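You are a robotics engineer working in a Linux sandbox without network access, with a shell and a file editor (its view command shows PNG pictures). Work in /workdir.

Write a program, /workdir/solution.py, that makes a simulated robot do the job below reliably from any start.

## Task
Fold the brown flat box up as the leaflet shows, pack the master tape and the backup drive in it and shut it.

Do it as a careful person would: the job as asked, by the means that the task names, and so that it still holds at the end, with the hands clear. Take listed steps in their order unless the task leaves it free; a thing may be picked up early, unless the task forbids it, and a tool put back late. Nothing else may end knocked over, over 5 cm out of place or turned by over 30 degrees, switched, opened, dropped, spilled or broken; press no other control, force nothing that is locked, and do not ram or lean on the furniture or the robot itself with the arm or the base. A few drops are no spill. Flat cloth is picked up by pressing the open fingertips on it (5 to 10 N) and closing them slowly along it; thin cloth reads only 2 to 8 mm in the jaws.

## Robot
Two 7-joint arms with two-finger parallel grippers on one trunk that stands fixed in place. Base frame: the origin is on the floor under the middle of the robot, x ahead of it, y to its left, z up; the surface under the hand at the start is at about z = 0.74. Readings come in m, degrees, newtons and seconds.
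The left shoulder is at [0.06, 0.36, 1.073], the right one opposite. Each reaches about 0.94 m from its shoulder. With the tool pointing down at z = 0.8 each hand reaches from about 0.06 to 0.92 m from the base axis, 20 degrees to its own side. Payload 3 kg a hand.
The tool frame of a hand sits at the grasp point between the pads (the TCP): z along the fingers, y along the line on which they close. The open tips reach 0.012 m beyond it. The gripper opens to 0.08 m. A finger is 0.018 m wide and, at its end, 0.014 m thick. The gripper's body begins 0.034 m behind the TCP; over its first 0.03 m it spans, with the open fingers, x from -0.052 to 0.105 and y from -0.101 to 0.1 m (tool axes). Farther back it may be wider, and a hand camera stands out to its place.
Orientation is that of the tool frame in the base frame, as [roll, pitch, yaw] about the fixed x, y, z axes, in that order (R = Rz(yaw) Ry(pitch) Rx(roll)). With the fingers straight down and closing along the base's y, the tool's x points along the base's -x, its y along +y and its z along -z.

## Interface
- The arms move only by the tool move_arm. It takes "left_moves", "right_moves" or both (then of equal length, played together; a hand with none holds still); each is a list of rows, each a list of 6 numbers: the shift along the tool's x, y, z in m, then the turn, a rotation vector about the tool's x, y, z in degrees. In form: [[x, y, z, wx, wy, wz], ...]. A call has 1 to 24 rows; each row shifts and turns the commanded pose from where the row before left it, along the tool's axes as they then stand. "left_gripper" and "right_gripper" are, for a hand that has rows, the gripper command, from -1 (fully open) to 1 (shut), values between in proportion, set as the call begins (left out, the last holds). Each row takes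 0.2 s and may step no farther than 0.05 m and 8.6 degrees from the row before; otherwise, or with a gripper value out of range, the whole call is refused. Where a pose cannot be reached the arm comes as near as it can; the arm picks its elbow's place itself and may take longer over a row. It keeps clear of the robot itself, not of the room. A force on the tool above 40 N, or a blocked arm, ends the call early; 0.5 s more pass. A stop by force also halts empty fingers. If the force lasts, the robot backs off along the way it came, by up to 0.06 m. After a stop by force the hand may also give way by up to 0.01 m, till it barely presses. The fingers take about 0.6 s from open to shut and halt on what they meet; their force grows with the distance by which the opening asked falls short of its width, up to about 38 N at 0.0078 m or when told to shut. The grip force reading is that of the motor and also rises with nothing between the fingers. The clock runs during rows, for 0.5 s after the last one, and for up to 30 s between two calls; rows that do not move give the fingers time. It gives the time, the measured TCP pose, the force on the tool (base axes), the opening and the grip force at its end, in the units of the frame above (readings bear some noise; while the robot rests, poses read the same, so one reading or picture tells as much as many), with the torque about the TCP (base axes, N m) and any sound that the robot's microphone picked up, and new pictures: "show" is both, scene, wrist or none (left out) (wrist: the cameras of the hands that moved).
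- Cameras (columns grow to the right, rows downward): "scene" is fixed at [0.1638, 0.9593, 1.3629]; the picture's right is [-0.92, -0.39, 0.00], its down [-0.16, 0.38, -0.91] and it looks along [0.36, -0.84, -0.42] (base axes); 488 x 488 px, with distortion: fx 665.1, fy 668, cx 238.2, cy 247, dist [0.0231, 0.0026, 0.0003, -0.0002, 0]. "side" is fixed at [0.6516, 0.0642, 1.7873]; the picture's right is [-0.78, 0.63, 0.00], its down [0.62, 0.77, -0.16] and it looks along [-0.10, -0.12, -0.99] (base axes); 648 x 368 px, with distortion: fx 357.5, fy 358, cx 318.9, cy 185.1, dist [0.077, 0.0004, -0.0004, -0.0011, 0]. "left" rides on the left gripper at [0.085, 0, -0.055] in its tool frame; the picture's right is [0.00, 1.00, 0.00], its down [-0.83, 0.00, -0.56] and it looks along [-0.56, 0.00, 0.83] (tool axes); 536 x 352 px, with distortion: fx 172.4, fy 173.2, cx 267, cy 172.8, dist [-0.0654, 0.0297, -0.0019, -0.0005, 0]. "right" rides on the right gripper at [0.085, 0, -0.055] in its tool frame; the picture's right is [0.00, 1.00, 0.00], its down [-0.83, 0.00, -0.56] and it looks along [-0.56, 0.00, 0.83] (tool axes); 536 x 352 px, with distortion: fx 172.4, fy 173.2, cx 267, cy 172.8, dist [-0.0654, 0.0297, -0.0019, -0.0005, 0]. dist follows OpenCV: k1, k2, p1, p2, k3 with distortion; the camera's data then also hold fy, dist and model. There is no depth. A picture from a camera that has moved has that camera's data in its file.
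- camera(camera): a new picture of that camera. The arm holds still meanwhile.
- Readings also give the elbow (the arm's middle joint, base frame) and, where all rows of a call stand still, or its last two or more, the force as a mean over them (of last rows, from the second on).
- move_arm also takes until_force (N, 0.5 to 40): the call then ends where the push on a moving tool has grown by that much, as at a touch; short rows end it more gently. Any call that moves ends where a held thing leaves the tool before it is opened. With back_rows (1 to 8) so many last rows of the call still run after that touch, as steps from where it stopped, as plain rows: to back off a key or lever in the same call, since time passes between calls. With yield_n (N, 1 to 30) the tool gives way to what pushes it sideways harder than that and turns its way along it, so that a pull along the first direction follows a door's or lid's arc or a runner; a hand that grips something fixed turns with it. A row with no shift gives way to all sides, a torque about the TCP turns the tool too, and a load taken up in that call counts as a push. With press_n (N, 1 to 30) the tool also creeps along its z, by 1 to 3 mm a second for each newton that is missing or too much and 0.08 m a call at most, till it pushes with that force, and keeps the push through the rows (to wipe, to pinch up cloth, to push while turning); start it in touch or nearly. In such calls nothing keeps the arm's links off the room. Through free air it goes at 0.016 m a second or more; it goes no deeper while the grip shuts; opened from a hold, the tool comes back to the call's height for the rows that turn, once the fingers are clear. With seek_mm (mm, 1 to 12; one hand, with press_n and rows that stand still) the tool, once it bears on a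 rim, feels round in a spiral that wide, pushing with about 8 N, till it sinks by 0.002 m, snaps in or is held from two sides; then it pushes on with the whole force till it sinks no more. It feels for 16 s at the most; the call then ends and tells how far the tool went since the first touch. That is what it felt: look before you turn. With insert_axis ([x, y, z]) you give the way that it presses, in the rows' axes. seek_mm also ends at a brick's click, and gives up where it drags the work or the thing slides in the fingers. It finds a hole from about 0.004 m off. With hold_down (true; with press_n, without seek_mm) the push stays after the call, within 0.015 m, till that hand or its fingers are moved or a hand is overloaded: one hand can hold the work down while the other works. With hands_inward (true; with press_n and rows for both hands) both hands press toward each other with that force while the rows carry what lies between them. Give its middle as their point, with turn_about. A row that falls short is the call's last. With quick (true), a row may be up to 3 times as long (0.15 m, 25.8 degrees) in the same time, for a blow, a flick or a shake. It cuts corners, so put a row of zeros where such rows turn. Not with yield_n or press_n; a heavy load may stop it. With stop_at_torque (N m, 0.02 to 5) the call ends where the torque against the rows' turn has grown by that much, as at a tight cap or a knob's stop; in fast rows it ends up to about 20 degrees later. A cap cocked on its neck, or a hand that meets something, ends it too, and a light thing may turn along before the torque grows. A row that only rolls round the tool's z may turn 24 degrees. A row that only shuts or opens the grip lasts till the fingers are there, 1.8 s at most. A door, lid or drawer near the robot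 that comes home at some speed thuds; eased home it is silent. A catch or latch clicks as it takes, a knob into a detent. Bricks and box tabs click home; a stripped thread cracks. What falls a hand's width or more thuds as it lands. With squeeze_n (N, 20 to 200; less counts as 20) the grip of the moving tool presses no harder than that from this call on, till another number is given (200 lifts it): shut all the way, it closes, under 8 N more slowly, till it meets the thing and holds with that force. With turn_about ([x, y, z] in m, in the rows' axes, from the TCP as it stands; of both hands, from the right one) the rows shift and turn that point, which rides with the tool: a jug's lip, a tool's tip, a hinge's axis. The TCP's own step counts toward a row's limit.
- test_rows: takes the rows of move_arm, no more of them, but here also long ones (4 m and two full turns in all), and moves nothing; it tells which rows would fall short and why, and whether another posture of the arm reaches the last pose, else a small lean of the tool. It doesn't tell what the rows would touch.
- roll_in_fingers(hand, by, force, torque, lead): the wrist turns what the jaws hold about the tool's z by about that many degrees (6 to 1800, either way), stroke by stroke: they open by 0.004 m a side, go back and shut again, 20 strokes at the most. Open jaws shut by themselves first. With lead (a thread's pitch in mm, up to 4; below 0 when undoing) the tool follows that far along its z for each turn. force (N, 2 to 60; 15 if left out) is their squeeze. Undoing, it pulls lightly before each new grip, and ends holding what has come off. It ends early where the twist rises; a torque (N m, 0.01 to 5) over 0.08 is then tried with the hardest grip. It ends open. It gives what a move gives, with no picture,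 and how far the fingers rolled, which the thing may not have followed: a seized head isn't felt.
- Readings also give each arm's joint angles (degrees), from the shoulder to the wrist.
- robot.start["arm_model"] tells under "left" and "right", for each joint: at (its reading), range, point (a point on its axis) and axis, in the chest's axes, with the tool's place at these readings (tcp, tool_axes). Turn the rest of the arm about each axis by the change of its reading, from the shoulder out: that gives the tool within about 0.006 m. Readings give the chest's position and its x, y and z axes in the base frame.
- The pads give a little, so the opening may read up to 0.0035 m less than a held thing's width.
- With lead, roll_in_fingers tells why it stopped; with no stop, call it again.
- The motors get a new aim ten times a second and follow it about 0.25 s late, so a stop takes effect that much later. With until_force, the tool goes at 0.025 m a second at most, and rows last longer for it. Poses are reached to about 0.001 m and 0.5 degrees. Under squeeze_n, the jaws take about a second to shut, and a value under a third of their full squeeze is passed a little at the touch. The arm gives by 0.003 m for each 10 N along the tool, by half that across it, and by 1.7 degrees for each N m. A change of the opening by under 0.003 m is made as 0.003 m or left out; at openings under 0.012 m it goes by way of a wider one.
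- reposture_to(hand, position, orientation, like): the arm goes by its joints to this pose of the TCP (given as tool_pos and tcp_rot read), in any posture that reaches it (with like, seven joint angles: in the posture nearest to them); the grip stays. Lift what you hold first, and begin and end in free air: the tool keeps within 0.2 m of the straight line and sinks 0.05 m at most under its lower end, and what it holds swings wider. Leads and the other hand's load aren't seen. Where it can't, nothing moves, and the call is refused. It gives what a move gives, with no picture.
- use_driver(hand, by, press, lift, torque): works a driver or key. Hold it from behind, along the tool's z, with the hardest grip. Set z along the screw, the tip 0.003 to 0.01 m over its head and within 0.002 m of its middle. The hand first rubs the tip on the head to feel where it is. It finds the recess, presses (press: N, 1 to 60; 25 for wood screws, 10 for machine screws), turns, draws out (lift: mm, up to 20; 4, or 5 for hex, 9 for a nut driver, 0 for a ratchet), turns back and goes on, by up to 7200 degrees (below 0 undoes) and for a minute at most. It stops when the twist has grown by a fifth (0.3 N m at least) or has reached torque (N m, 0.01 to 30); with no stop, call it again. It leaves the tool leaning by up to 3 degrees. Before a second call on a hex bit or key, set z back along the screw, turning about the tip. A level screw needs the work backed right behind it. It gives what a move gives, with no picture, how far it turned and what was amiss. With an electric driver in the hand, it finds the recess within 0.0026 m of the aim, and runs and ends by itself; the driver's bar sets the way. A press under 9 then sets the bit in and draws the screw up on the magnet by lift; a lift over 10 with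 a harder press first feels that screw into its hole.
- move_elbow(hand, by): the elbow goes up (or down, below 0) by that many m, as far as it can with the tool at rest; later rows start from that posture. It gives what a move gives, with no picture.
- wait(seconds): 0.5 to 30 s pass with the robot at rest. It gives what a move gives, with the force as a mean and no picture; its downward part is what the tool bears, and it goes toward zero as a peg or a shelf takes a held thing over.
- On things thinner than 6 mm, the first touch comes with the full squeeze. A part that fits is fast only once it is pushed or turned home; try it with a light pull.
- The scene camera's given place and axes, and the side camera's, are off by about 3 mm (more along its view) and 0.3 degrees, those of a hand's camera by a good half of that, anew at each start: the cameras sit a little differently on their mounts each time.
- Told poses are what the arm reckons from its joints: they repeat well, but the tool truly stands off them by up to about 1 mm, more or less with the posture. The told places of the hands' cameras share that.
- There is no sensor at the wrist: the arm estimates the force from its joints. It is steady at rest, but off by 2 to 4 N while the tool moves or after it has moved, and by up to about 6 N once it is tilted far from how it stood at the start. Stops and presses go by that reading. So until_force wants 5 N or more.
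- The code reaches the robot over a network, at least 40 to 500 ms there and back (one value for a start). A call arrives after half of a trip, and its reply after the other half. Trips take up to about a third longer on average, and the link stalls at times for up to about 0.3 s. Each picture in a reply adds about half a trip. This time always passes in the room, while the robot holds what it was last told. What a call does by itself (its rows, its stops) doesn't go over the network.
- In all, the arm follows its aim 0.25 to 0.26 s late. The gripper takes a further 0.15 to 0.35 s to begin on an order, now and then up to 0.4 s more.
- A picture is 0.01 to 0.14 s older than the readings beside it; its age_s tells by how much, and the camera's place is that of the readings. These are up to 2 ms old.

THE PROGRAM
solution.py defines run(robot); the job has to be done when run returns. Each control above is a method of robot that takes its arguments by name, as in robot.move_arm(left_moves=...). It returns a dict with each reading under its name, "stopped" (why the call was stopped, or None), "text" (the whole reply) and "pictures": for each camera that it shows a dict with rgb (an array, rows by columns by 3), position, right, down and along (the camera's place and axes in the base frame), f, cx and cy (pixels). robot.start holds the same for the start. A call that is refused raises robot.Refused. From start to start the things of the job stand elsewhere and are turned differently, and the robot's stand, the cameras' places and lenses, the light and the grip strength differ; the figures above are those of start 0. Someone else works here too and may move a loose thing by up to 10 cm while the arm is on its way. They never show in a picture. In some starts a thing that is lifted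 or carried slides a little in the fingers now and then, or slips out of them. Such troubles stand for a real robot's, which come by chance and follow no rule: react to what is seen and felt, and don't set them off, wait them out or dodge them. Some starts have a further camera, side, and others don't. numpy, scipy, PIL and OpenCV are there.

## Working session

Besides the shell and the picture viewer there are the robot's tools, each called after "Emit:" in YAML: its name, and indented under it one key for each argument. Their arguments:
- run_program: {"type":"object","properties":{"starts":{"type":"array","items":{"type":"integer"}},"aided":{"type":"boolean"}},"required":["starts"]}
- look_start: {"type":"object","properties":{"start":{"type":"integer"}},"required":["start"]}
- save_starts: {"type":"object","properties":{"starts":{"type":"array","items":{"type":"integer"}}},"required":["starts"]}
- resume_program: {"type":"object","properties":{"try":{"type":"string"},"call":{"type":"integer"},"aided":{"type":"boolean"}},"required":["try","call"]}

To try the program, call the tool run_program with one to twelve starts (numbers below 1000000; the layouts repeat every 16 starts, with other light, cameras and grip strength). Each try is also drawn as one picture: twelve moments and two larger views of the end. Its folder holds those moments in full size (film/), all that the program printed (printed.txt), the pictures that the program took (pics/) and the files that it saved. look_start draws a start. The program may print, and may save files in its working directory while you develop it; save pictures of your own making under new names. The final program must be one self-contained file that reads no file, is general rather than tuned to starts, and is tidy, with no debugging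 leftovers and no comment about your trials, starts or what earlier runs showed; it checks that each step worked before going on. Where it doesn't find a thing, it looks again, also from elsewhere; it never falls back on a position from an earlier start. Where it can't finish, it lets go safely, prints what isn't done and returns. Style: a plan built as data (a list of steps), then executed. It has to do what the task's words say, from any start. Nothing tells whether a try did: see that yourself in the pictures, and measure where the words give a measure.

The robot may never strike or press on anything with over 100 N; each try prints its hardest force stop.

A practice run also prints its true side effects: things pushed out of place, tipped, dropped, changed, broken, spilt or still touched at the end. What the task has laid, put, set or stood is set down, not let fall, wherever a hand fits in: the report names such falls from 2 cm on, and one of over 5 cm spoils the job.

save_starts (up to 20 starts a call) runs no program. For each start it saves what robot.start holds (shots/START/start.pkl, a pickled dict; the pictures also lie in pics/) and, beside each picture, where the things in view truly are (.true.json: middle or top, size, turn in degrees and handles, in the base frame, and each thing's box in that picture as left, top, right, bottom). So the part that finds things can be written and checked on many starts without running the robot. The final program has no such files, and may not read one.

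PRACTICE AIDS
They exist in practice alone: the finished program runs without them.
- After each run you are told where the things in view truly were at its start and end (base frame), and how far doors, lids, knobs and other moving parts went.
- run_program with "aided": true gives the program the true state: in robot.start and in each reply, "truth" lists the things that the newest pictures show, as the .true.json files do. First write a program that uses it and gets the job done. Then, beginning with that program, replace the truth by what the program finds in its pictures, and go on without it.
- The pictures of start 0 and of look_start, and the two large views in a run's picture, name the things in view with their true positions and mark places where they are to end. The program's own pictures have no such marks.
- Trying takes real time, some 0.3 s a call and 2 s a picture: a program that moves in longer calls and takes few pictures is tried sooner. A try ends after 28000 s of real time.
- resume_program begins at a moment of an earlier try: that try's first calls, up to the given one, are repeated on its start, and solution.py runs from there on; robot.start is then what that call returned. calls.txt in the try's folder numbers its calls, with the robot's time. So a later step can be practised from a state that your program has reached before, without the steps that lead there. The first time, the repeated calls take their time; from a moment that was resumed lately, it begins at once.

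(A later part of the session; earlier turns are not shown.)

```bash
cd /workdir; cat dev/s1.py; echo -------; diff runs/023_start0/solution.py runs/024_start0/solution.py
```

```text
def vec(az): return A(cosd(az), sind(az), 0)
def ang(b, k):
    for t in b.truth:
        if SHORT.get(t['name'][15:]) == k: return t['now']
def pry(b, h, X, edge, out, az, N=21, l0=2.4):
    d = vec(out)
    p = A(*edge, 1.5)-d*36
    h.over(X.pose(p+(0, 0, 10), az, d[:2]*l0), z=110, w=80)
    h.go(X.pose(p-(0, 0, 8), az, d[:2]*l0), step=3, until_force=5)
    s = -np.sign(h.R[:, 1]@X.R@d)      # tool y of the inner finger
    def rep(t): st(h, X, t+' %.1f g%.0f' % (np.linalg.norm(unturn(X.R.T@h.meas()[1], 0)[1]), h.read('grip_force')))
    def rolled(a, dz, r):
        c = A(0, s*r, 12); Q = h.R@Rot.from_euler('x', s*a, degrees=True).as_matrix()
        return h.p+h.R@c-Q@c+A(0, 0, dz), Q
    h.shift(-X.R@d*4, step=2, w=75, squeeze_n=20)
    h.go(rolled(1.7, -4, 0), step=1.5); bear(h, N); rep('press')
    for k in range(3):
        dz = max(-2, min(2, (h.read('force')[2]-N)/4))
        ok = h.go(*([(h.p, h.R)] if k == 0 else []), rolled(8, dz, h.width/2+11), deg=2.7, w=0, squeeze_n=20)
        rep('roll')
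        if not ok or h.read('grip_force') < 3: break
    j = -s*h.R[:, 1]; w = h.width
    h.shift(j*4+A(0, 0, 3), w=min(80, w+8))
    h.shift(j*(80-h.width)/2+X.R@d*8+A(0, 0, 14), w=80)
    h.up(110)
def pry_until(b, h, k, edge, out, az, **kw):
    for i in range(4):
        X = look(b, h.name, k); a = ang(b, k)
        if a > 14: return X
        pry(b, h, X, edge, out, az, **kw)
def hold(g, X, s): land(g, X, (-s*26, 0, 3), 90+s*90, (-s*3, 0), w=80, n=23)
C = (-9, 0, 12)
def overfold(b, h, X, s):
    az = 90-s*90; ln = (s*23, 0)
    h.over(X.pose((s*137, 0, 9), az, ln, C), w=0)
    h.go(*[X.pose((s*x, 0, z), az, ln, C) for x, z in ((122, 9), (100, 21), (88, 28), (70, 28))], step=6); st(h, X, 'push', C)
    h.go(X.pose((s*62, 0, 23), az, ln, C), step=4); st(h, X, 'push', C)
    look(b, h.name)
    h.go(X.pose((s*80, 0, 40), az, ln, C), X.pose((s*105, 0, 60), az, ln, C), step=10)
def ear(b, h, X, s, f):
    az = -90; k = 1 if f < 0 else .9
    def B(x, r, w, z=22): return X.pose((s*(x+7.25+w/2), f*(73+r*k), z), az)
    h.over(B(114, 45, 52), w=52, z=75)
    for pts in (((98, 45), (72, 38)), ((55, 13), (52, -2)), ((57, -18), (63, -30))):
        h.go(*[B(x, r, 52) for x, r in pts], step=7); st(h, X, 'ear')
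    h.go(B(65, -37, 30), step=5, w=30); st(h, X, 'ear')
    h.go(B(78, -37, 0), w=0, squeeze_n=20); h.grip(0); st(h, X, 'pinch')
    look(b, h.name)
    h.grip(24); h.up(80)
def run(robot):
    b = Bot(robot); L, R = b.L, b.R
    park(L)
    X = look(b); R.over(X.pose((90, 0, 120), -90))
    X = pry_until(b, R, 'RS', (129.5, 0), 0, -90); park(R)
    L.over(X.pose((-90, 0, 120), -90))
    X = pry_until(b, L, 'LS', (-129.5, 0), 180, -90); log('== pried', b.n)
    L.over(X.pose((-200, 0, 130), 180))
    hold(R, X, -1); overfold(b, L, X, -1); L.over(X.pose((-200, 0, 130), 180)); R.up(100); R.over(X.pose((200, 0, 130), 0)); X = look(b); log('== LS', b.n)
    hold(L, X, 1); overfold(b, R, X, 1); R.over(X.pose((200, -100, 130), -90)); L.up(100); X = look(b, 'right'); log('== RS', b.n)
    land(L, X, (-25, 45, 3), 90, w=80, n=23)
    ear(b, R, X, 1, -1); X = look(b, 'right'); log('== RFE', b.n)
    land(L, X, (-30, 190, 3), 90, (0, 5), w=80, n=23)
    ear(b, R, X, 1, 1); look(b, 'right')
    R.over(X.pose((200, 0, 130), -90)); L.up(100); L.over(X.pose((-200, 0, 130), 180)); X = look(b); log('== R ears', b.n)
-------
100c100,105
< def land(h, X, p, az, lean=(0, 0), w=0, n=20, at=TIP, z=130, hold=True):
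---
> def bear(h, n):
>     for i in range(4):
>         f = h.read('force')[2]
>         if abs(n-f) < 2.5: return True
>         if not h.shift((0, 0, -max(-5, min(5, (n-f)/3.8))), step=1.5): return False
> def land(h, X, p, az, lean=(0, 0), w=0, n=20, at=TIP, z=130):
102c107
<     h.over(X.pose(p+(0, 0, 14), az, lean, at), z=z, w=w)
---
>     h.over(X.pose(p+(0, 0, 10), az, lean, at), z=z, w=w)
104c109
<     h.press(n, **({'hold_down': True} if hold else {})); st(h, X, 'land', at)
---
>     bear(h, n); st(h, X, 'land', at)
109c114
< def pry(b, h, X, edge, out, az, N=20, l0=2.4):
---
> def pry(b, h, X, edge, out, az, N=21, l0=2.4):
115,119c120,128
<     def rep(t): h.sync(); st(h, X, t+' %.1f g%.0f' % (np.linalg.norm(unturn(X.R.T@h.R, 0)[1]), h.read('grip_force')))
<     h.call([[0, s*.002, 0, 0, 0, 0]]*2, 75, squeeze_n=20)
<     h.call([[0, 0, 0, s*1.7, 0, 0]]+[[0]*6]*5, press_n=N, insert_axis=h.axis())
<     for k, a, n in ((2, 8, 4), (0, 8, 3), (0, 8, 3)):
<         stop = h.call([[0, 0, 0, s*.1, 0, 0]]*k+[[0, 0, 0, s*a/n, 0, 0]]*n, 0, turn_about=[0, s*(h.width/2000+.004), .012], squeeze_n=20, press_n=N, insert_axis=h.axis())
---
>     def rep(t): st(h, X, t+' %.1f g%.0f' % (np.linalg.norm(unturn(X.R.T@h.meas()[1], 0)[1]), h.read('grip_force')))
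>     def rolled(a, dz, r):
>         c = A(0, s*r, 12); Q = h.R@Rot.from_euler('x', s*a, degrees=True).as_matrix()
>         return h.p+h.R@c-Q@c+A(0, 0, dz), Q
>     h.shift(-X.R@d*4, step=2, w=75, squeeze_n=20)
>     h.go(rolled(1.7, -4, 0), step=1.5); bear(h, N); rep('press')
>     for k in range(3):
>         dz = max(-2, min(2, (h.read('force')[2]-N)/4))
>         ok = h.go(*([(h.p, h.R)] if k == 0 else []), rolled(8, dz, h.width/2+11), deg=2.7, w=0, squeeze_n=20)
121c130
<         if stop or h.read('grip_force') < 3: break
---
>         if not ok or h.read('grip_force') < 3: break
131,132c140
< def hold(g, X, s, x=-15, y=0, lean=11, w=50):
<     land(g, X, (s*x, y, 3), 90+s*90, (-s*lean, 0), w=w, n=20)
---
> def hold(g, X, s): land(g, X, (-s*26, 0, 3), 90+s*90, (-s*3, 0), w=80, n=23)
142,145c150,156
<     az = 90-s*90; ln = (s*17, 0)
<     h.over(X.pose((s*114, f*105, 22), az, ln), w=0, z=75)
<     for pts in (((92, 106), (74, 100), (62, 84)), ((60, 64), (68, 46)), ((81, 42),)):
<         h.go(*[X.pose((s*x, f*y, 24), az, ln) for x, y in pts], step=7); st(h, X, 'ear')
---
>     az = -90; k = 1 if f < 0 else .9
>     def B(x, r, w, z=22): return X.pose((s*(x+7.25+w/2), f*(73+r*k), z), az)
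>     h.over(B(114, 45, 52), w=52, z=75)
>     for pts in (((98, 45), (72, 38)), ((55, 13), (52, -2)), ((57, -18), (63, -30))):
>         h.go(*[B(x, r, 52) for x, r in pts], step=7); st(h, X, 'ear')
>     h.go(B(65, -37, 30), step=5, w=30); st(h, X, 'ear')
>     h.go(B(78, -37, 0), w=0, squeeze_n=20); h.grip(0); st(h, X, 'pinch')
147c158
<     h.go(X.pose((s*70, f*42, 30), az, ln), X.pose((s*75, f*45, 70), az, ln), step=12)
---
>     h.grip(24); h.up(80)
157,159c168,173
<     hold(L, X, 1); overfold(b, R, X, 1); X = look(b, 'right'); log('== RS', b.n)
<     ear(b, R, X, 1, -1); look(b, 'right'); ear(b, R, X, 1, 1); look(b, 'right')
<     R.over(X.pose((200, 0, 130), 0)); L.up(100); L.over(X.pose((-200, 0, 130), 180)); X = look(b); log('== R ears', b.n)
---
>     hold(L, X, 1); overfold(b, R, X, 1); R.over(X.pose((200, -100, 130), -90)); L.up(100); X = look(b, 'right'); log('== RS', b.n)
>     land(L, X, (-25, 45, 3), 90, w=80, n=23)
>     ear(b, R, X, 1, -1); X = look(b, 'right'); log('== RFE', b.n)
>     land(L, X, (-30, 190, 3), 90, (0, 5), w=80, n=23)
>     ear(b, R, X, 1, 1); look(b, 'right')
>     R.over(X.pose((200, 0, 130), -90)); L.up(100); L.over(X.pose((-200, 0, 130), 180)); X = look(b); log('== R ears', b.n)
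```

View /workdir/start0/pics/000_scene.png

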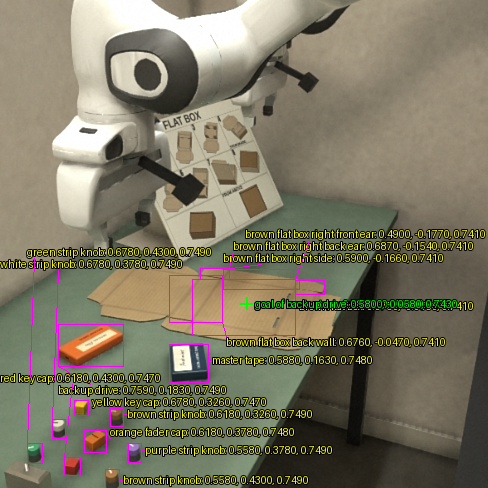

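```bash
cd /workdir; ls tmp pics runs/002_start10 runs/002_start10/pics runs/023_start0 runs/023_start0/film; cat runs/023_start0/log.txt; cat runs/023_start0/calls.txt | cut -c1-150 | head -100
```

```text
pics:

runs/002_start10:
calls.txt
film
film.png
pics
printed.txt
solution.py

runs/002_start10/pics:
000_left.json
000_left.png
000_right.json
000_right.png
000_scene.json
000_scene.png
000_side.json
000_side.png
003_right.json
003_right.png
004_right.json
004_right.png
006_right.json
006_right.png

runs/023_start0:
calls.txt
film
film.png
log.txt
pics
printed.txt
solution.py

runs/023_start0/film:
00_11s.png
01_22s.png
02_33s.png
03_39s.png
04_50s.png
05_64s.png
06_77s.png
07_88s.png
08_99s.png
09_105s.png
10_119s.png
11_127s.png

tmp:
a.png
b.png
cat.py
hand.py
leaf.png
m_left.png
m_right.png
m_scene.png
m_side.png
maps.py
mont.py
top.py
top2.py
LOOK 2  box 510 -46 y-88 t0
LOOK 4 RS box 510 -46 y-88 t0
  STOP right 8 stopped in row 3 (right hand): the force on the tool passed its limit at 40 N (the readings are from after the stop); the commanded pose is now the me
9 roll 6.8 g0 r p [87.4  2.2  7.8] F [ 2.5 -1.  -0.1] w40.6
LOOK 13 RS box 511 -44 y-88 t0 RS=1
18 roll 6.1 g17 r p [89.   2.   7.1] F [ 6.7 -1.4 18.9] w70.7
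19 roll 13.9 g18 r p [87.2  2.2 12.9] F [ 5.8 -3.3 22.6] w67.9
20 roll 22.6 g15 r p [86.   2.3 18.9] F [ 8.6 -1.7 27.4] w59.2
LOOK 25 RS box 512 -42 y-87 t0 RS=19
LOOK 28 LS box 512 -42 y-87 t0 RS=19
33 roll 5.8 g18 l p [-88.7   2.1   6.8] F [-7.  -3.3 17.6] w70.7
34 roll 13.6 g19 l p [-86.6   2.4  12.4] F [-7.  -4.6 26.1] w68.6
35 roll 22.5 g16 l p [-85.1   2.5  19. ] F [-5.6 -3.4 26.9] w59.8
LOOK 40 LS box 512 -46 y-87 t0 LS=18 RS=19
== pried 40
44 land r p [13.2 -0.4  4.4] F [ 1.8 -4.1 19.5] w49.3
46 push l p [-73.    0.4  26.8] F [-8.4  0.3 -1.1] w0.0
47 push l p [-65.6   0.1  22.9] F [-9.1  0.5  1.4] w0.0
LOOK 48  box 513 -48 y-88 t0 LS=135 RS=19 LFE=-1 LBE=-1
LOOK 54  box 513 -48 y-87 t0 RS=19 LS=68 LFE=-1 LBE=-1
== LS 54
57 land l p [-14.9   0.5   4.2] F [-5.7 -4.8 19.4] w50.4
60 push r p [73.3  0.3 28.1] F [ 4.8 -1.3 -2.4] w0.0
61 push r p [66.2  0.4 23.5] F [ 7.7 -1.   1.8] w0.0
LOOK 62  box 514 -48 y-87 t0 RS=135 LS=68 RBE=-1 RFE=-1 LBE=-1 LFE=-1
LOOK 64  box 514 -48 y-87 t0 RS=68 LS=68 RBE=-1 RFE=-1 LBE=-1 LFE=-1
== RS 64
66 ear r p [ 64.6 -86.6  24.8] F [  7.4 -10.    2.4] w0.0
  STOP right 67 stopped in row 4 (left hand): the force on the tool passed its limit at 40 N (the readings are from after the stop); the commanded pose is now the mea
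67 ear r p [ 62.2 -70.8  25.8] F [ 0.5  0.3 -0.1] w0.0
68 ear r p [ 81.3 -41.8  24.3] F [ 1.  -2.2  0.4] w0.0
LOOK 69  box 546 -38 y-76 t0 RFE=96 LS=68 RS=69 LFE=-1 LBE=-1 RBE=-1
LOOK 71  box 552 -34 y-77 t0 RFE=50 LS=68 LFE=-1 RS=64 LBE=-1 RBE=-1
73 ear r p [62.3 84.  23.5] F [ 0.2  0.7 -1.9] w0.0
74 ear r p [69.  46.2 23.7] F [-0.6  0.9 -0.1] w0.0
75 ear r p [81.9 42.3 24. ] F [ 0.2 -1.6  0.2] w0.0
LOOK 76  box 540 -4 y-84 t0 RS=68 RFE=50 RBE=-1 LS=68 LFE=-1 LBE=-1
LOOK 78  box 540 -4 y-84 t0 RS=68 RFE=50 RBE=-1 LS=68 LFE=-1 LBE=-1
LOOK 83  box 540 -4 y-84 t0 LS=68 LFE=-1 LBE=-1 RS=68 RFE=50 RBE=-1
== R ears 83
1 0.1 s camera
2 2.5 s move_arm
3 4.5 s move_arm
4 6.1 s move_arm
5 8.8 s move_arm
6 9.9 s move_arm
7 10.7 s move_arm
8 10.7 s camera
9 10.8 s camera
10 12.6 s move_arm
11 12.7 s camera
12 14.5 s move_arm
13 14.5 s camera
14 15.9 s move_arm
15 17.4 s move_arm
16 18.9 s move_arm
17 20.0 s move_arm
18 21.7 s move_arm
19 23.0 s move_arm
20 24.3 s move_arm
21 25.3 s move_arm
22 25.3 s camera
23 26.9 s move_arm
24 28.5 s move_arm
25 29.5 s move_arm
26 31.3 s move_arm
27 33.0 s move_arm
28 34.2 s move_arm
29 36.1 s move_arm
30 37.4 s move_arm
31 38.6 s move_arm
32 39.6 s move_arm
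33 40.4 s move_arm
34 40.5 s camera
35 42.5 s move_arm
36 44.2 s move_arm
37 44.3 s camera
38 45.9 s move_arm
39 47.5 s move_arm
40 48.5 s move_arm
41 50.2 s move_arm
42 52.4 s move_arm
43 54.1 s move_arm
44 55.8 s move_arm
45 57.0 s move_arm
46 58.3 s move_arm
47 59.3 s move_arm
48 60.1 s move_arm
49 60.1 s camera
50 63.5 s move_arm
51 67.3 s move_arm
52 69.2 s move_arm
53 70.7 s move_arm
54 73.1 s move_arm
55 77.2 s move_arm
56 78.4 s move_arm
57 78.5 s camera
58 80.5 s move_arm
59 82.3 s move_arm
60 83.4 s move_arm
61 84.2 s move_arm
62 86.1 s move_arm
63 86.1 s camera
64 88.3 s move_arm
65 90.1 s move_arm
66 91.7 s move_arm
67 93.7 s move_arm
68 94.4 s move_arm
69 97.8 s move_arm
70 99.0 s move_arm
71 99.0 s camera
72 101.0 s move_arm
73 101.1 s camera
74 102.9 s move_arm
75 105.5 s move_arm
76 106.8 s move_arm
77 108.4 s move_arm
78 108.5 s camera
79 110.4 s move_arm
80 110.5 s camera
81 112.3 s move_arm
82 115.7 s move_arm
83 117.8 s move_arm
84 118.8 s move_arm
85 118.9 s camera
86 120.7 s move_arm
87 120.8 s camera
88 123.3 s move_arm
89 124.5 s move_arm
90 125.2 s move_arm
91 127.0 s move_arm
92 127.1 s camera
```

View /workdir/tmp/leaf.png

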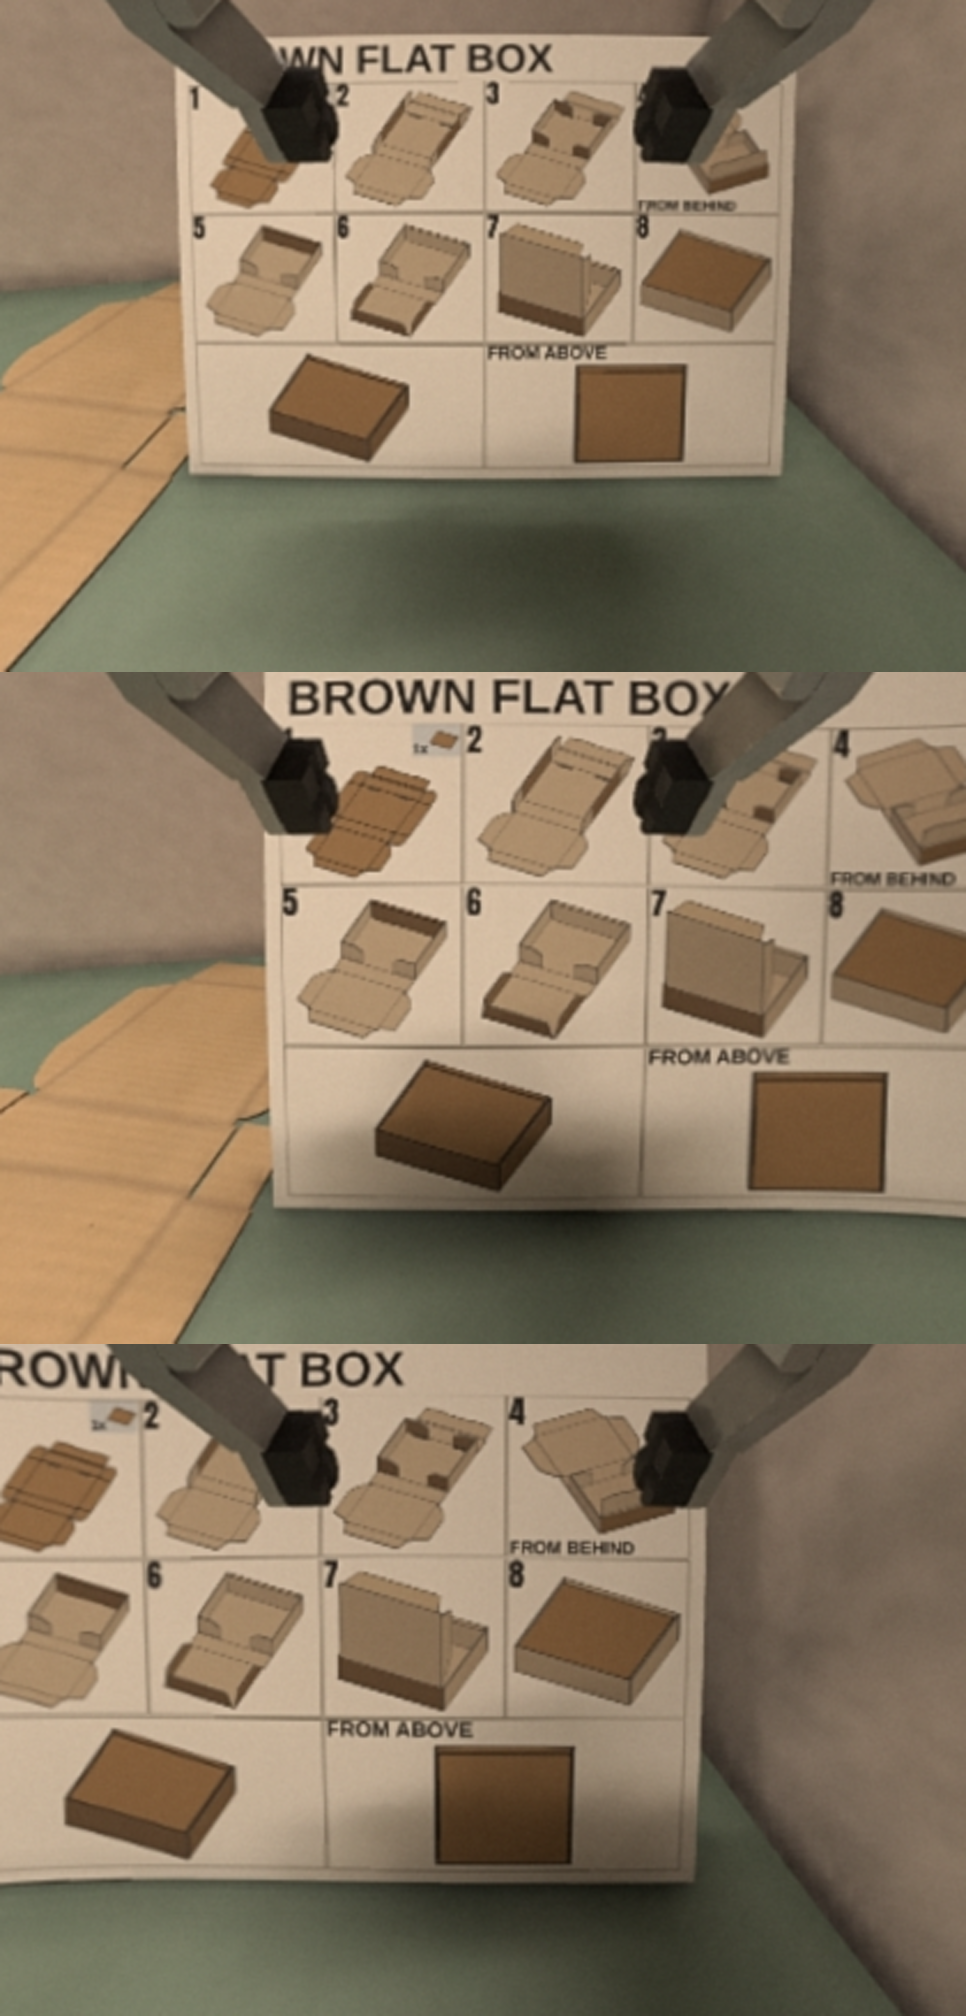

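```bash
cd /workdir; python3 -c "
import json
d=json.load(open('shots/0/pics/000_side.true.json')) if __import__('os').path.exists('shots/0/pics/000_side.true.json') else None
import glob
print(glob.glob('shots/0/*')+glob.glob('shots/0/pics/*'))
for t in d if isinstance(d,list) else d.get('things',d): print(t)
"; cat runs/023_start0/printed.txt | head -50
```

```text
['shots/0/start.pkl', 'shots/0/pics', 'shots/0/pics/000_scene.png', 'shots/0/pics/000_left.json', 'shots/0/pics/000_left.png', 'shots/0/pics/000_side.true.json', 'shots/0/pics/000_scene.json', 'shots/0/pics/000_scene.true.json', 'shots/0/pics/000_right.true.json', 'shots/0/pics/000_right.png', 'shots/0/pics/000_left.true.json', 'shots/0/pics/000_side.json', 'shots/0/pics/000_right.json', 'shots/0/pics/000_side.png']
{'name': 'brown flat box', 'centre': [0.578, -0.058, 0.741], 'size': [0.173, 0.153, 0.003], 'yaw': -84.0, 'tilt': 0, 'foot_top_z': [0.74, 0.743], 'box': [272, 155, 351, 234]}
{'name': 'master tape', 'centre': [0.588, 0.163, 0.748], 'size': [0.08, 0.056, 0.017], 'yaw': -59.0, 'tilt': 0, 'foot_top_z': [0.74, 0.757], 'box': [341, 241, 374, 271]}
{'name': 'brown flat box inside', 'top': [0.58, -0.058, 0.743], 'size': [0.146, 0.116], 'yaw': -84.0}
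{'name': 'backup drive', 'centre': [0.759, 0.183, 0.749], 'size': [0.1, 0.05, 0.018], 'yaw': 74.0, 'tilt': 0, 'foot_top_z': [0.74, 0.758], 'box': [299, 281, 329, 322]}
{'name': 'brown strip knob', 'centre': [0.618, 0.326, 0.749], 'size': [0.017, 0.017, 0.019], 'yaw': -80.0, 'tilt': 0, 'foot_top_z': [0.74, 0.759], 'box': [383, 307, 390, 315]}
{'name': 'orange fader cap', 'centre': [0.618, 0.378, 0.748], 'size': [0.024, 0.016, 0.016], 'yaw': -105.0, 'tilt': 0, 'foot_top_z': [0.74, 0.756], 'box': [394, 321, 403, 332]}
{'name': 'yellow key cap', 'centre': [0.678, 0.326, 0.747], 'size': [0.015, 0.015, 0.015], 'yaw': -78.0, 'tilt': 0, 'foot_top_z': [0.74, 0.755], 'box': [366, 321, 374, 330]}
{'name': 'purple strip knob', 'centre': [0.558, 0.378, 0.749], 'size': [0.017, 0.017, 0.019], 'yaw': -110.0, 'tilt': 0, 'foot_top_z': [0.74, 0.759]}
{'name': 'white strip knob', 'centre': [0.678, 0.378, 0.749], 'size': [0.017, 0.017, 0.019], 'yaw': -65.0, 'tilt': 0, 'foot_top_z': [0.74, 0.759], 'box': [379, 337, 386, 345]}
{'name': 'red key cap', 'centre': [0.618, 0.43, 0.747], 'size': [0.015, 0.015, 0.015], 'yaw': -78.0, 'tilt': 0, 'foot_top_z': [0.74, 0.755]}
{'name': 'brown strip knob', 'centre': [0.558, 0.43, 0.749], 'size': [0.017, 0.017, 0.019], 'yaw': -125.0, 'tilt': 0, 'foot_top_z': [0.74, 0.759]}
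{'name': 'green strip knob', 'centre': [0.678, 0.43, 0.749], 'size': [0.017, 0.017, 0.019], 'yaw': -45.0, 'tilt': 0, 'foot_top_z': [0.74, 0.759], 'box': [391, 354, 399, 363]}
{'name': 'brown flat box right side', 'centre': [0.59, -0.166, 0.741], 'moves': 'turns', 'axis': [-0.99, -0.11, 0.0], 'pivot': [0.588, -0.144, 0.741], 'now': 0.0, 'shut_open': [90.0, 0.0], 'box': [263, 146, 308, 191]}
{'name': 'brown flat box right back ear', 'centre': [0.687, -0.154, 0.741], 'handles': [[0.705, -0.148, 0.741]], 'moves': 'turns', 'axis': [0.11, -0.99, 0.0], 'pivot': [0.663, -0.158, 0.741], 'now': 0.0, 'shut_open': [90.0, 0.0], 'box': [253, 181, 272, 202]}
{'name': 'brown flat box right front ear', 'centre': [0.49, -0.177, 0.741], 'handles': [[0.469, -0.175, 0.741]], 'moves': 'turns', 'axis': [-0.11, 0.99, 0.0], 'pivot': [0.517, -0.174, 0.741], 'now': -0.0, 'shut_open': [90.0, 0.0], 'box': [299, 137, 320, 155]}
{'name': 'brown flat box back wall', 'centre': [0.676, -0.047, 0.741], 'moves': 'turns', 'axis': [0.11, -0.99, 0.0], 'pivot': [0.654, -0.05, 0.741], 'now': -0.0, 'shut_open': [90.0, 0.0], 'box': [261, 192, 313, 245]}
```

```bash
cd /workdir; ls -la dev; for r in 003 004 005 006 007 008 009 010; do echo "=== $r"; sed -n '/^def run/,$p' runs/${r}_start0/solution.py | cut -c1-170 | head -32; done
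```

```text
total 40
drwxr-xr-x 2 agent agent 4096 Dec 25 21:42 .
drwxr-xr-x 8 agent agent 4096 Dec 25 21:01 ..
-rw-r--r-- 1 agent agent 1029 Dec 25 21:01 e1.py
-rw-r--r-- 1 agent agent 1326 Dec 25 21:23 e2.py
-rw-r--r-- 1 agent agent  536 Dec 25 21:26 e3.py
-rw-r--r-- 1 agent agent  339 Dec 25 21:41 e4.py
-rw-r--r-- 1 agent agent 3730 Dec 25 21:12 lib0.py
-rw-r--r-- 1 agent agent 5800 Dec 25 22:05 lib1.py
-rw-r--r-- 1 agent agent 3365 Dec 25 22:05 s1.py
=== 003
def run(robot):
    b = Bot(robot)
    X = Box([0.578,-0.058],-84)
    RL = ori([0,0,-1],[-1,0,0]); RR = ori([0,0,-1],[1,0,0])
    b.go('left',[X.P([-0.30,0,0.22],RL)],grip=1)
    b.go('right',[X.P([0.15,-0.02,0.2],RR)],grip=1,show='wrist'); st(b,X,'right')
    RLt = ori([0.3,0,-1],[-1,0,0])
    b.go('left',[X.P([-0.06,-0.02,0.05],RLt),X.P([-0.06,-0.02,0.022],RLt)]); st(b,X,'left')
    b.go('left',[X.P([-0.06,-0.02,0.008],RLt)],step=0.003,until_force=6); st(b,X,'left')
    b.last=robot.move_arm(left_moves=[[0]*6]*5,press_n=15,hold_down=True); st(b,X,'left'); log(b.last['text'])
    b.go('right',[X.P([0.146,-0.02,0.02],RR)]); st(b,X,'right')
    b.go('right',[X.P([0.146,-0.02,0.005],RR)],step=0.002,until_force=6); st(b,X,'right')
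    z0=X.inv(b.last['right_tool_pos'])[2]
    b.go('right',[X.P([0.146,-0.02,z0+0.0015],RR)],show='wrist'); st(b,X,'right')
    b.go('right',[X.P([0.130,-0.02,z0+0.0015],RR)],step=0.001,until_force=6); st(b,X,'right'); st(b,X,'left')
    p=X.inv(b.last['right_tool_pos'])
    r=0.0435
    for a0,a1 in ((0,10),(10,20),(20,45)):
        wps=[X.P(p+[r*(np.cos(np.radians(a))-1)-0.0005,0,r*np.sin(np.radians(a))],RR) for a in np.arange(a0+2.5,a1+0.1,2.5)]
        b.go('right',wps,show='wrist'); st(b,X,'right',a1)
    b.cam('scene')
    b.go('right',[X.P([0.15,-0.02,0.05],RR)],show='wrist'); st(b,X,'right','free')
    b.cam('scene')
=== 004
def run(robot):
    b = Bot(robot); b.sync('left'); b.sync('right')
    X = Box([0.58,-0.06],-84)
    RR = ori([0,0,-1],[1,0,0])
    r=0.0435
    for depth in (0.001,0.002,0.003):
        b.go('right',[X.P([0.146,-0.02,0.02],RR),X.P([0.146,-0.02,0.0127],RR)]); st(b,X,'right')
        p=np.array([0.139-depth,-0.02,0.0127])
        b.go('right',[X.P(p,RR)],step=0.002); st(b,X,'right','in'); st(b,X,'left')
        for a0,a1 in ((0,2.5),(2.5,10),(10,20)):
            wps=[X.P(p+[r*(np.cos(np.radians(a))-1),0,r*np.sin(np.radians(a))],RR) for a in np.arange(a0+1.25,a1+0.1,1.25)]
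            b.go('right',wps,show='wrist'); st(b,X,'right',a1)
        b.go('right',[X.P([0.146,-0.02,0.03],RR)],show='wrist'); st(b,X,'right','free')
    b.go('right',[X.P([0.16,-0.02,0.15],RR)])
    b.sync('left'); p=X.inv(b.cmd['left'][0])
    b.go('left',[X.P(p+[-0.02,0,0.1],X.R.T@b.cmd['left'][1])])
    b.go('right',[X.P([0.12,-0.02,0.15],ori([0,0,-1],[0,-1,0]))],grip=0)
    b.go('left',[X.P([-0.03,-0.02,0.2],ori([0.7,0,-0.7],[-1,0,0]))],grip=-1,show='wrist')
=== 005
def run(robot):
    b = Bot(robot); b.sync('left'); b.sync('right')
    X = Box([0.58,-0.06],-84)
    RR = ori([0,0,-1],[1,0,0])
    r=0.0435
    b.go('right',[X.P([0.146,-0.02,0.016],RR)]); st(b,X,'right')
    for z in np.arange(0.014,0.009,-0.0005):
        b.go('right',[X.P([0.146,-0.02,z],RR)]*3); st(b,X,'right','z%.1f'%(z*1000))
        if b.last['right_force'][2]>6: break
    z+=0.0015
    b.go('right',[X.P([0.141,-0.02,z],RR)]*3); st(b,X,'right','z%.1f'%(z*1000))
    for x in np.arange(0.140,0.133,-0.0005):
        b.go('right',[X.P([x,-0.02,z],RR)]*3); st(b,X,'right','x%.1f'%(x*1000)); st(b,X,'left','      ')
        if b.last['stopped']: log(b.last['text']); return
        if (X.R.T@b.last['right_force'])[0]>8: break
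    p=np.array([x,-0.02,z])
    for a in np.arange(1,15,1):
        b.go('right',[X.P(p+[r*(np.cos(np.radians(a))-1),0,r*np.sin(np.radians(a))],RR)]*2,show='wrist' if a%3==0 else None); st(b,X,'right',a)
=== 006
def run(robot):
    b = Bot(robot); b.sync('left'); b.sync('right')
    X = Box([0.58,-0.06],-84)
    RR = ori([0,0,-1],[1,0,0])
    r=0.0435
    b.go('right',[X.P([0.142,-0.02,0.02],RR),X.P([0.142,-0.02,0.0125],RR)]); st(b,X,'right')
    b.last=robot.move_arm(right_moves=[[0]*6]*5,press_n=10,insert_axis=[-1,0,0]); st(b,X,'right','press'); st(b,X,'left')
    for k in range(4):
        b.last=robot.move_arm(right_moves=[[0,0,-0.003,0,0,0]]*2,press_n=10,insert_axis=[-1,0,0],show='wrist'); st(b,X,'right','up'); st(b,X,'left')
        if X.inv(b.last['right_tool_pos'])[0]<0.125: break
    log(b.last['text'])
    b.sync('right')
    b.go('right',[X.P([0.15,-0.02,0.05],RR)],show='wrist'); st(b,X,'right','free')
=== 007
def run(robot):
    b = Bot(robot)
    X = Box([0.578,-0.058],-84)
    RR = ori([0,0,-1],[1,0,0])
    RLt = ori([0.6,0,-1],[-1,0,0])
    hold(b,X,'left',[-0.01,-0.02,0.018],RLt,20)
    r=0.0435
    b.go('right',[X.P([0.143,-0.02,0.02],RR),X.P([0.143,-0.02,0.0125],RR)]); st(b,X,'right')
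    b.last=robot.move_arm(right_moves=[[0]*6]*5,press_n=10,insert_axis=[-1,0,0]); st(b,X,'right','press'); st(b,X,'left')
    for k in range(5):
        b.last=robot.move_arm(right_moves=[[0,0,-0.003,0,0,0]]*2,press_n=10,insert_axis=[-1,0,0],show='wrist'); st(b,X,'right','up'); st(b,X,'left')
        if b.last['right_force'][1]>-2: break
    b.sync('right'); p=X.inv(b.cmd['right'][0])
    for x in (0.115,0.105,0.095,0.085,0.075):
        b.go('right',[X.P([x,-0.02,0.04],RR)],step=0.003,show='wrist'); st(b,X,'right','push')
        if x<0.1:
            b.go('right',[X.P([0.14,-0.02,0.04],RR)],step=0.01,show='wrist'); st(b,X,'right','free')
            b.go('right',[X.P([0.14,-0.02,0.02],RR),X.P([0.12,-0.02,0.02],RR)],step=0.01)
=== 008
def run(robot):
    b = Bot(robot)
    X = Box([0.579,-0.058],-84)
    RR = ori([0,0,-1],[1,0,0])
    r=0.0435
    b.last=robot.move_arm(right_moves=[[0]*6]*5,press_n=18,insert_axis=[-1,0,0]); st(b,X,'right','press'); st(b,X,'left')
    a=0
    for k in range(5):
        rows=[]
        for j in range(3):
            a2=a+np.radians(3); rows.append([r*(np.cos(a2)-np.cos(a)),0,-r*(np.sin(a2)-np.sin(a)),0,0,0]); a=a2
        b.last=robot.move_arm(right_moves=rows,press_n=18 if k<3 else 10,insert_axis=[-1,0,0],show='wrist'); st(b,X,'right','up')
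        if b.last['right_force'][1]>-2: return
    b.sync('right'); p=X.inv(b.cmd['right'][0])
    for x in (0.115,0.105,0.095,0.085,0.075):
        b.go('right',[X.P([x,-0.02,0.035],RR)],step=0.003,show='wrist'); st(b,X,'right','push')
        if x<0.1:
            b.go('right',[X.P([0.14,-0.02,0.035],RR)],step=0.01,show='wrist'); st(b,X,'right','free')
            b.go('right',[X.P([0.14,-0.02,0.02],RR),X.P([0.12,-0.02,0.02],RR)],step=0.01)
=== 009
def run(robot):
    b = Bot(robot)
    X = Box([0.578,-0.058],-84)
    RLt = ori([1,0,-1],[-1,0,0])
    hold(b,X,'left',[-0.03,0.05,0.018],RLt,20)
    r=0.0435
    th=3.5
    R=Ry(th)@ori([0,0,-1],[0,-1,0])   # tool y = box -x
    off=np.array([0,-0.04,0.012])
    def at(x,z): return X.P(np.array([x,-0.045,z])-R@off,R)
    b.go('right',[at(0.138,0.05),at(0.138,0.0013)],grip=-1,show='wrist'); st(b,X,'right')
    ax=R.T@[-1,0,0]
    b.last=robot.move_arm(right_moves=[[0]*6]*5,press_n=12,insert_axis=list(ax)); b.sync('right'); st(b,X,'right','press'); st(b,X,'left')
    a=0
    for k in range(4):
        rows=[]
        for j in range(4):
            a2=a+np.radians(3); rows.append([*(R.T@[r*(np.cos(a2)-np.cos(a)),0,r*(np.sin(a2)-np.sin(a))]),0,0,0]); a=a2
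        b.last=robot.move_arm(right_moves=rows,press_n=12 if k<3 else 8,insert_axis=list(ax),show='wrist'); st(b,X,'right','up')
        if b.last['right_force'][1]>-2: return
    b.sync('right'); p=X.inv(b.cmd['right'][0])
    for x in (0.105,0.09,0.08,0.07):
        b.go('right',[at(x,0.028)],step=0.003,show='wrist'); st(b,X,'right','push')
        b.go('right',[at(0.125,0.028)],step=0.01,show='wrist'); st(b,X,'right','free')
        b.go('right',[at(0.125,0.018)],step=0.01)
=== 010
def run(robot):
    b = Bot(robot)
    c=robot.start['pictures']['scene']
    p=c['position']+0.52*c['along']+0.1*c['down']
    out=[]
    z=c['down']; 
    for x,g in ((c['right'],-1),(-c['along'],1),(c['along'],-0.3)):
        R=ori(z,x)
        b.go('left',[(p,R)],grip=g)
        pic=b.cam('scene'); out.append((b.meas('left'),b.last['left_grip_width'],pic))
    pickle.dump(out,open('hand.pkl','wb'))
```

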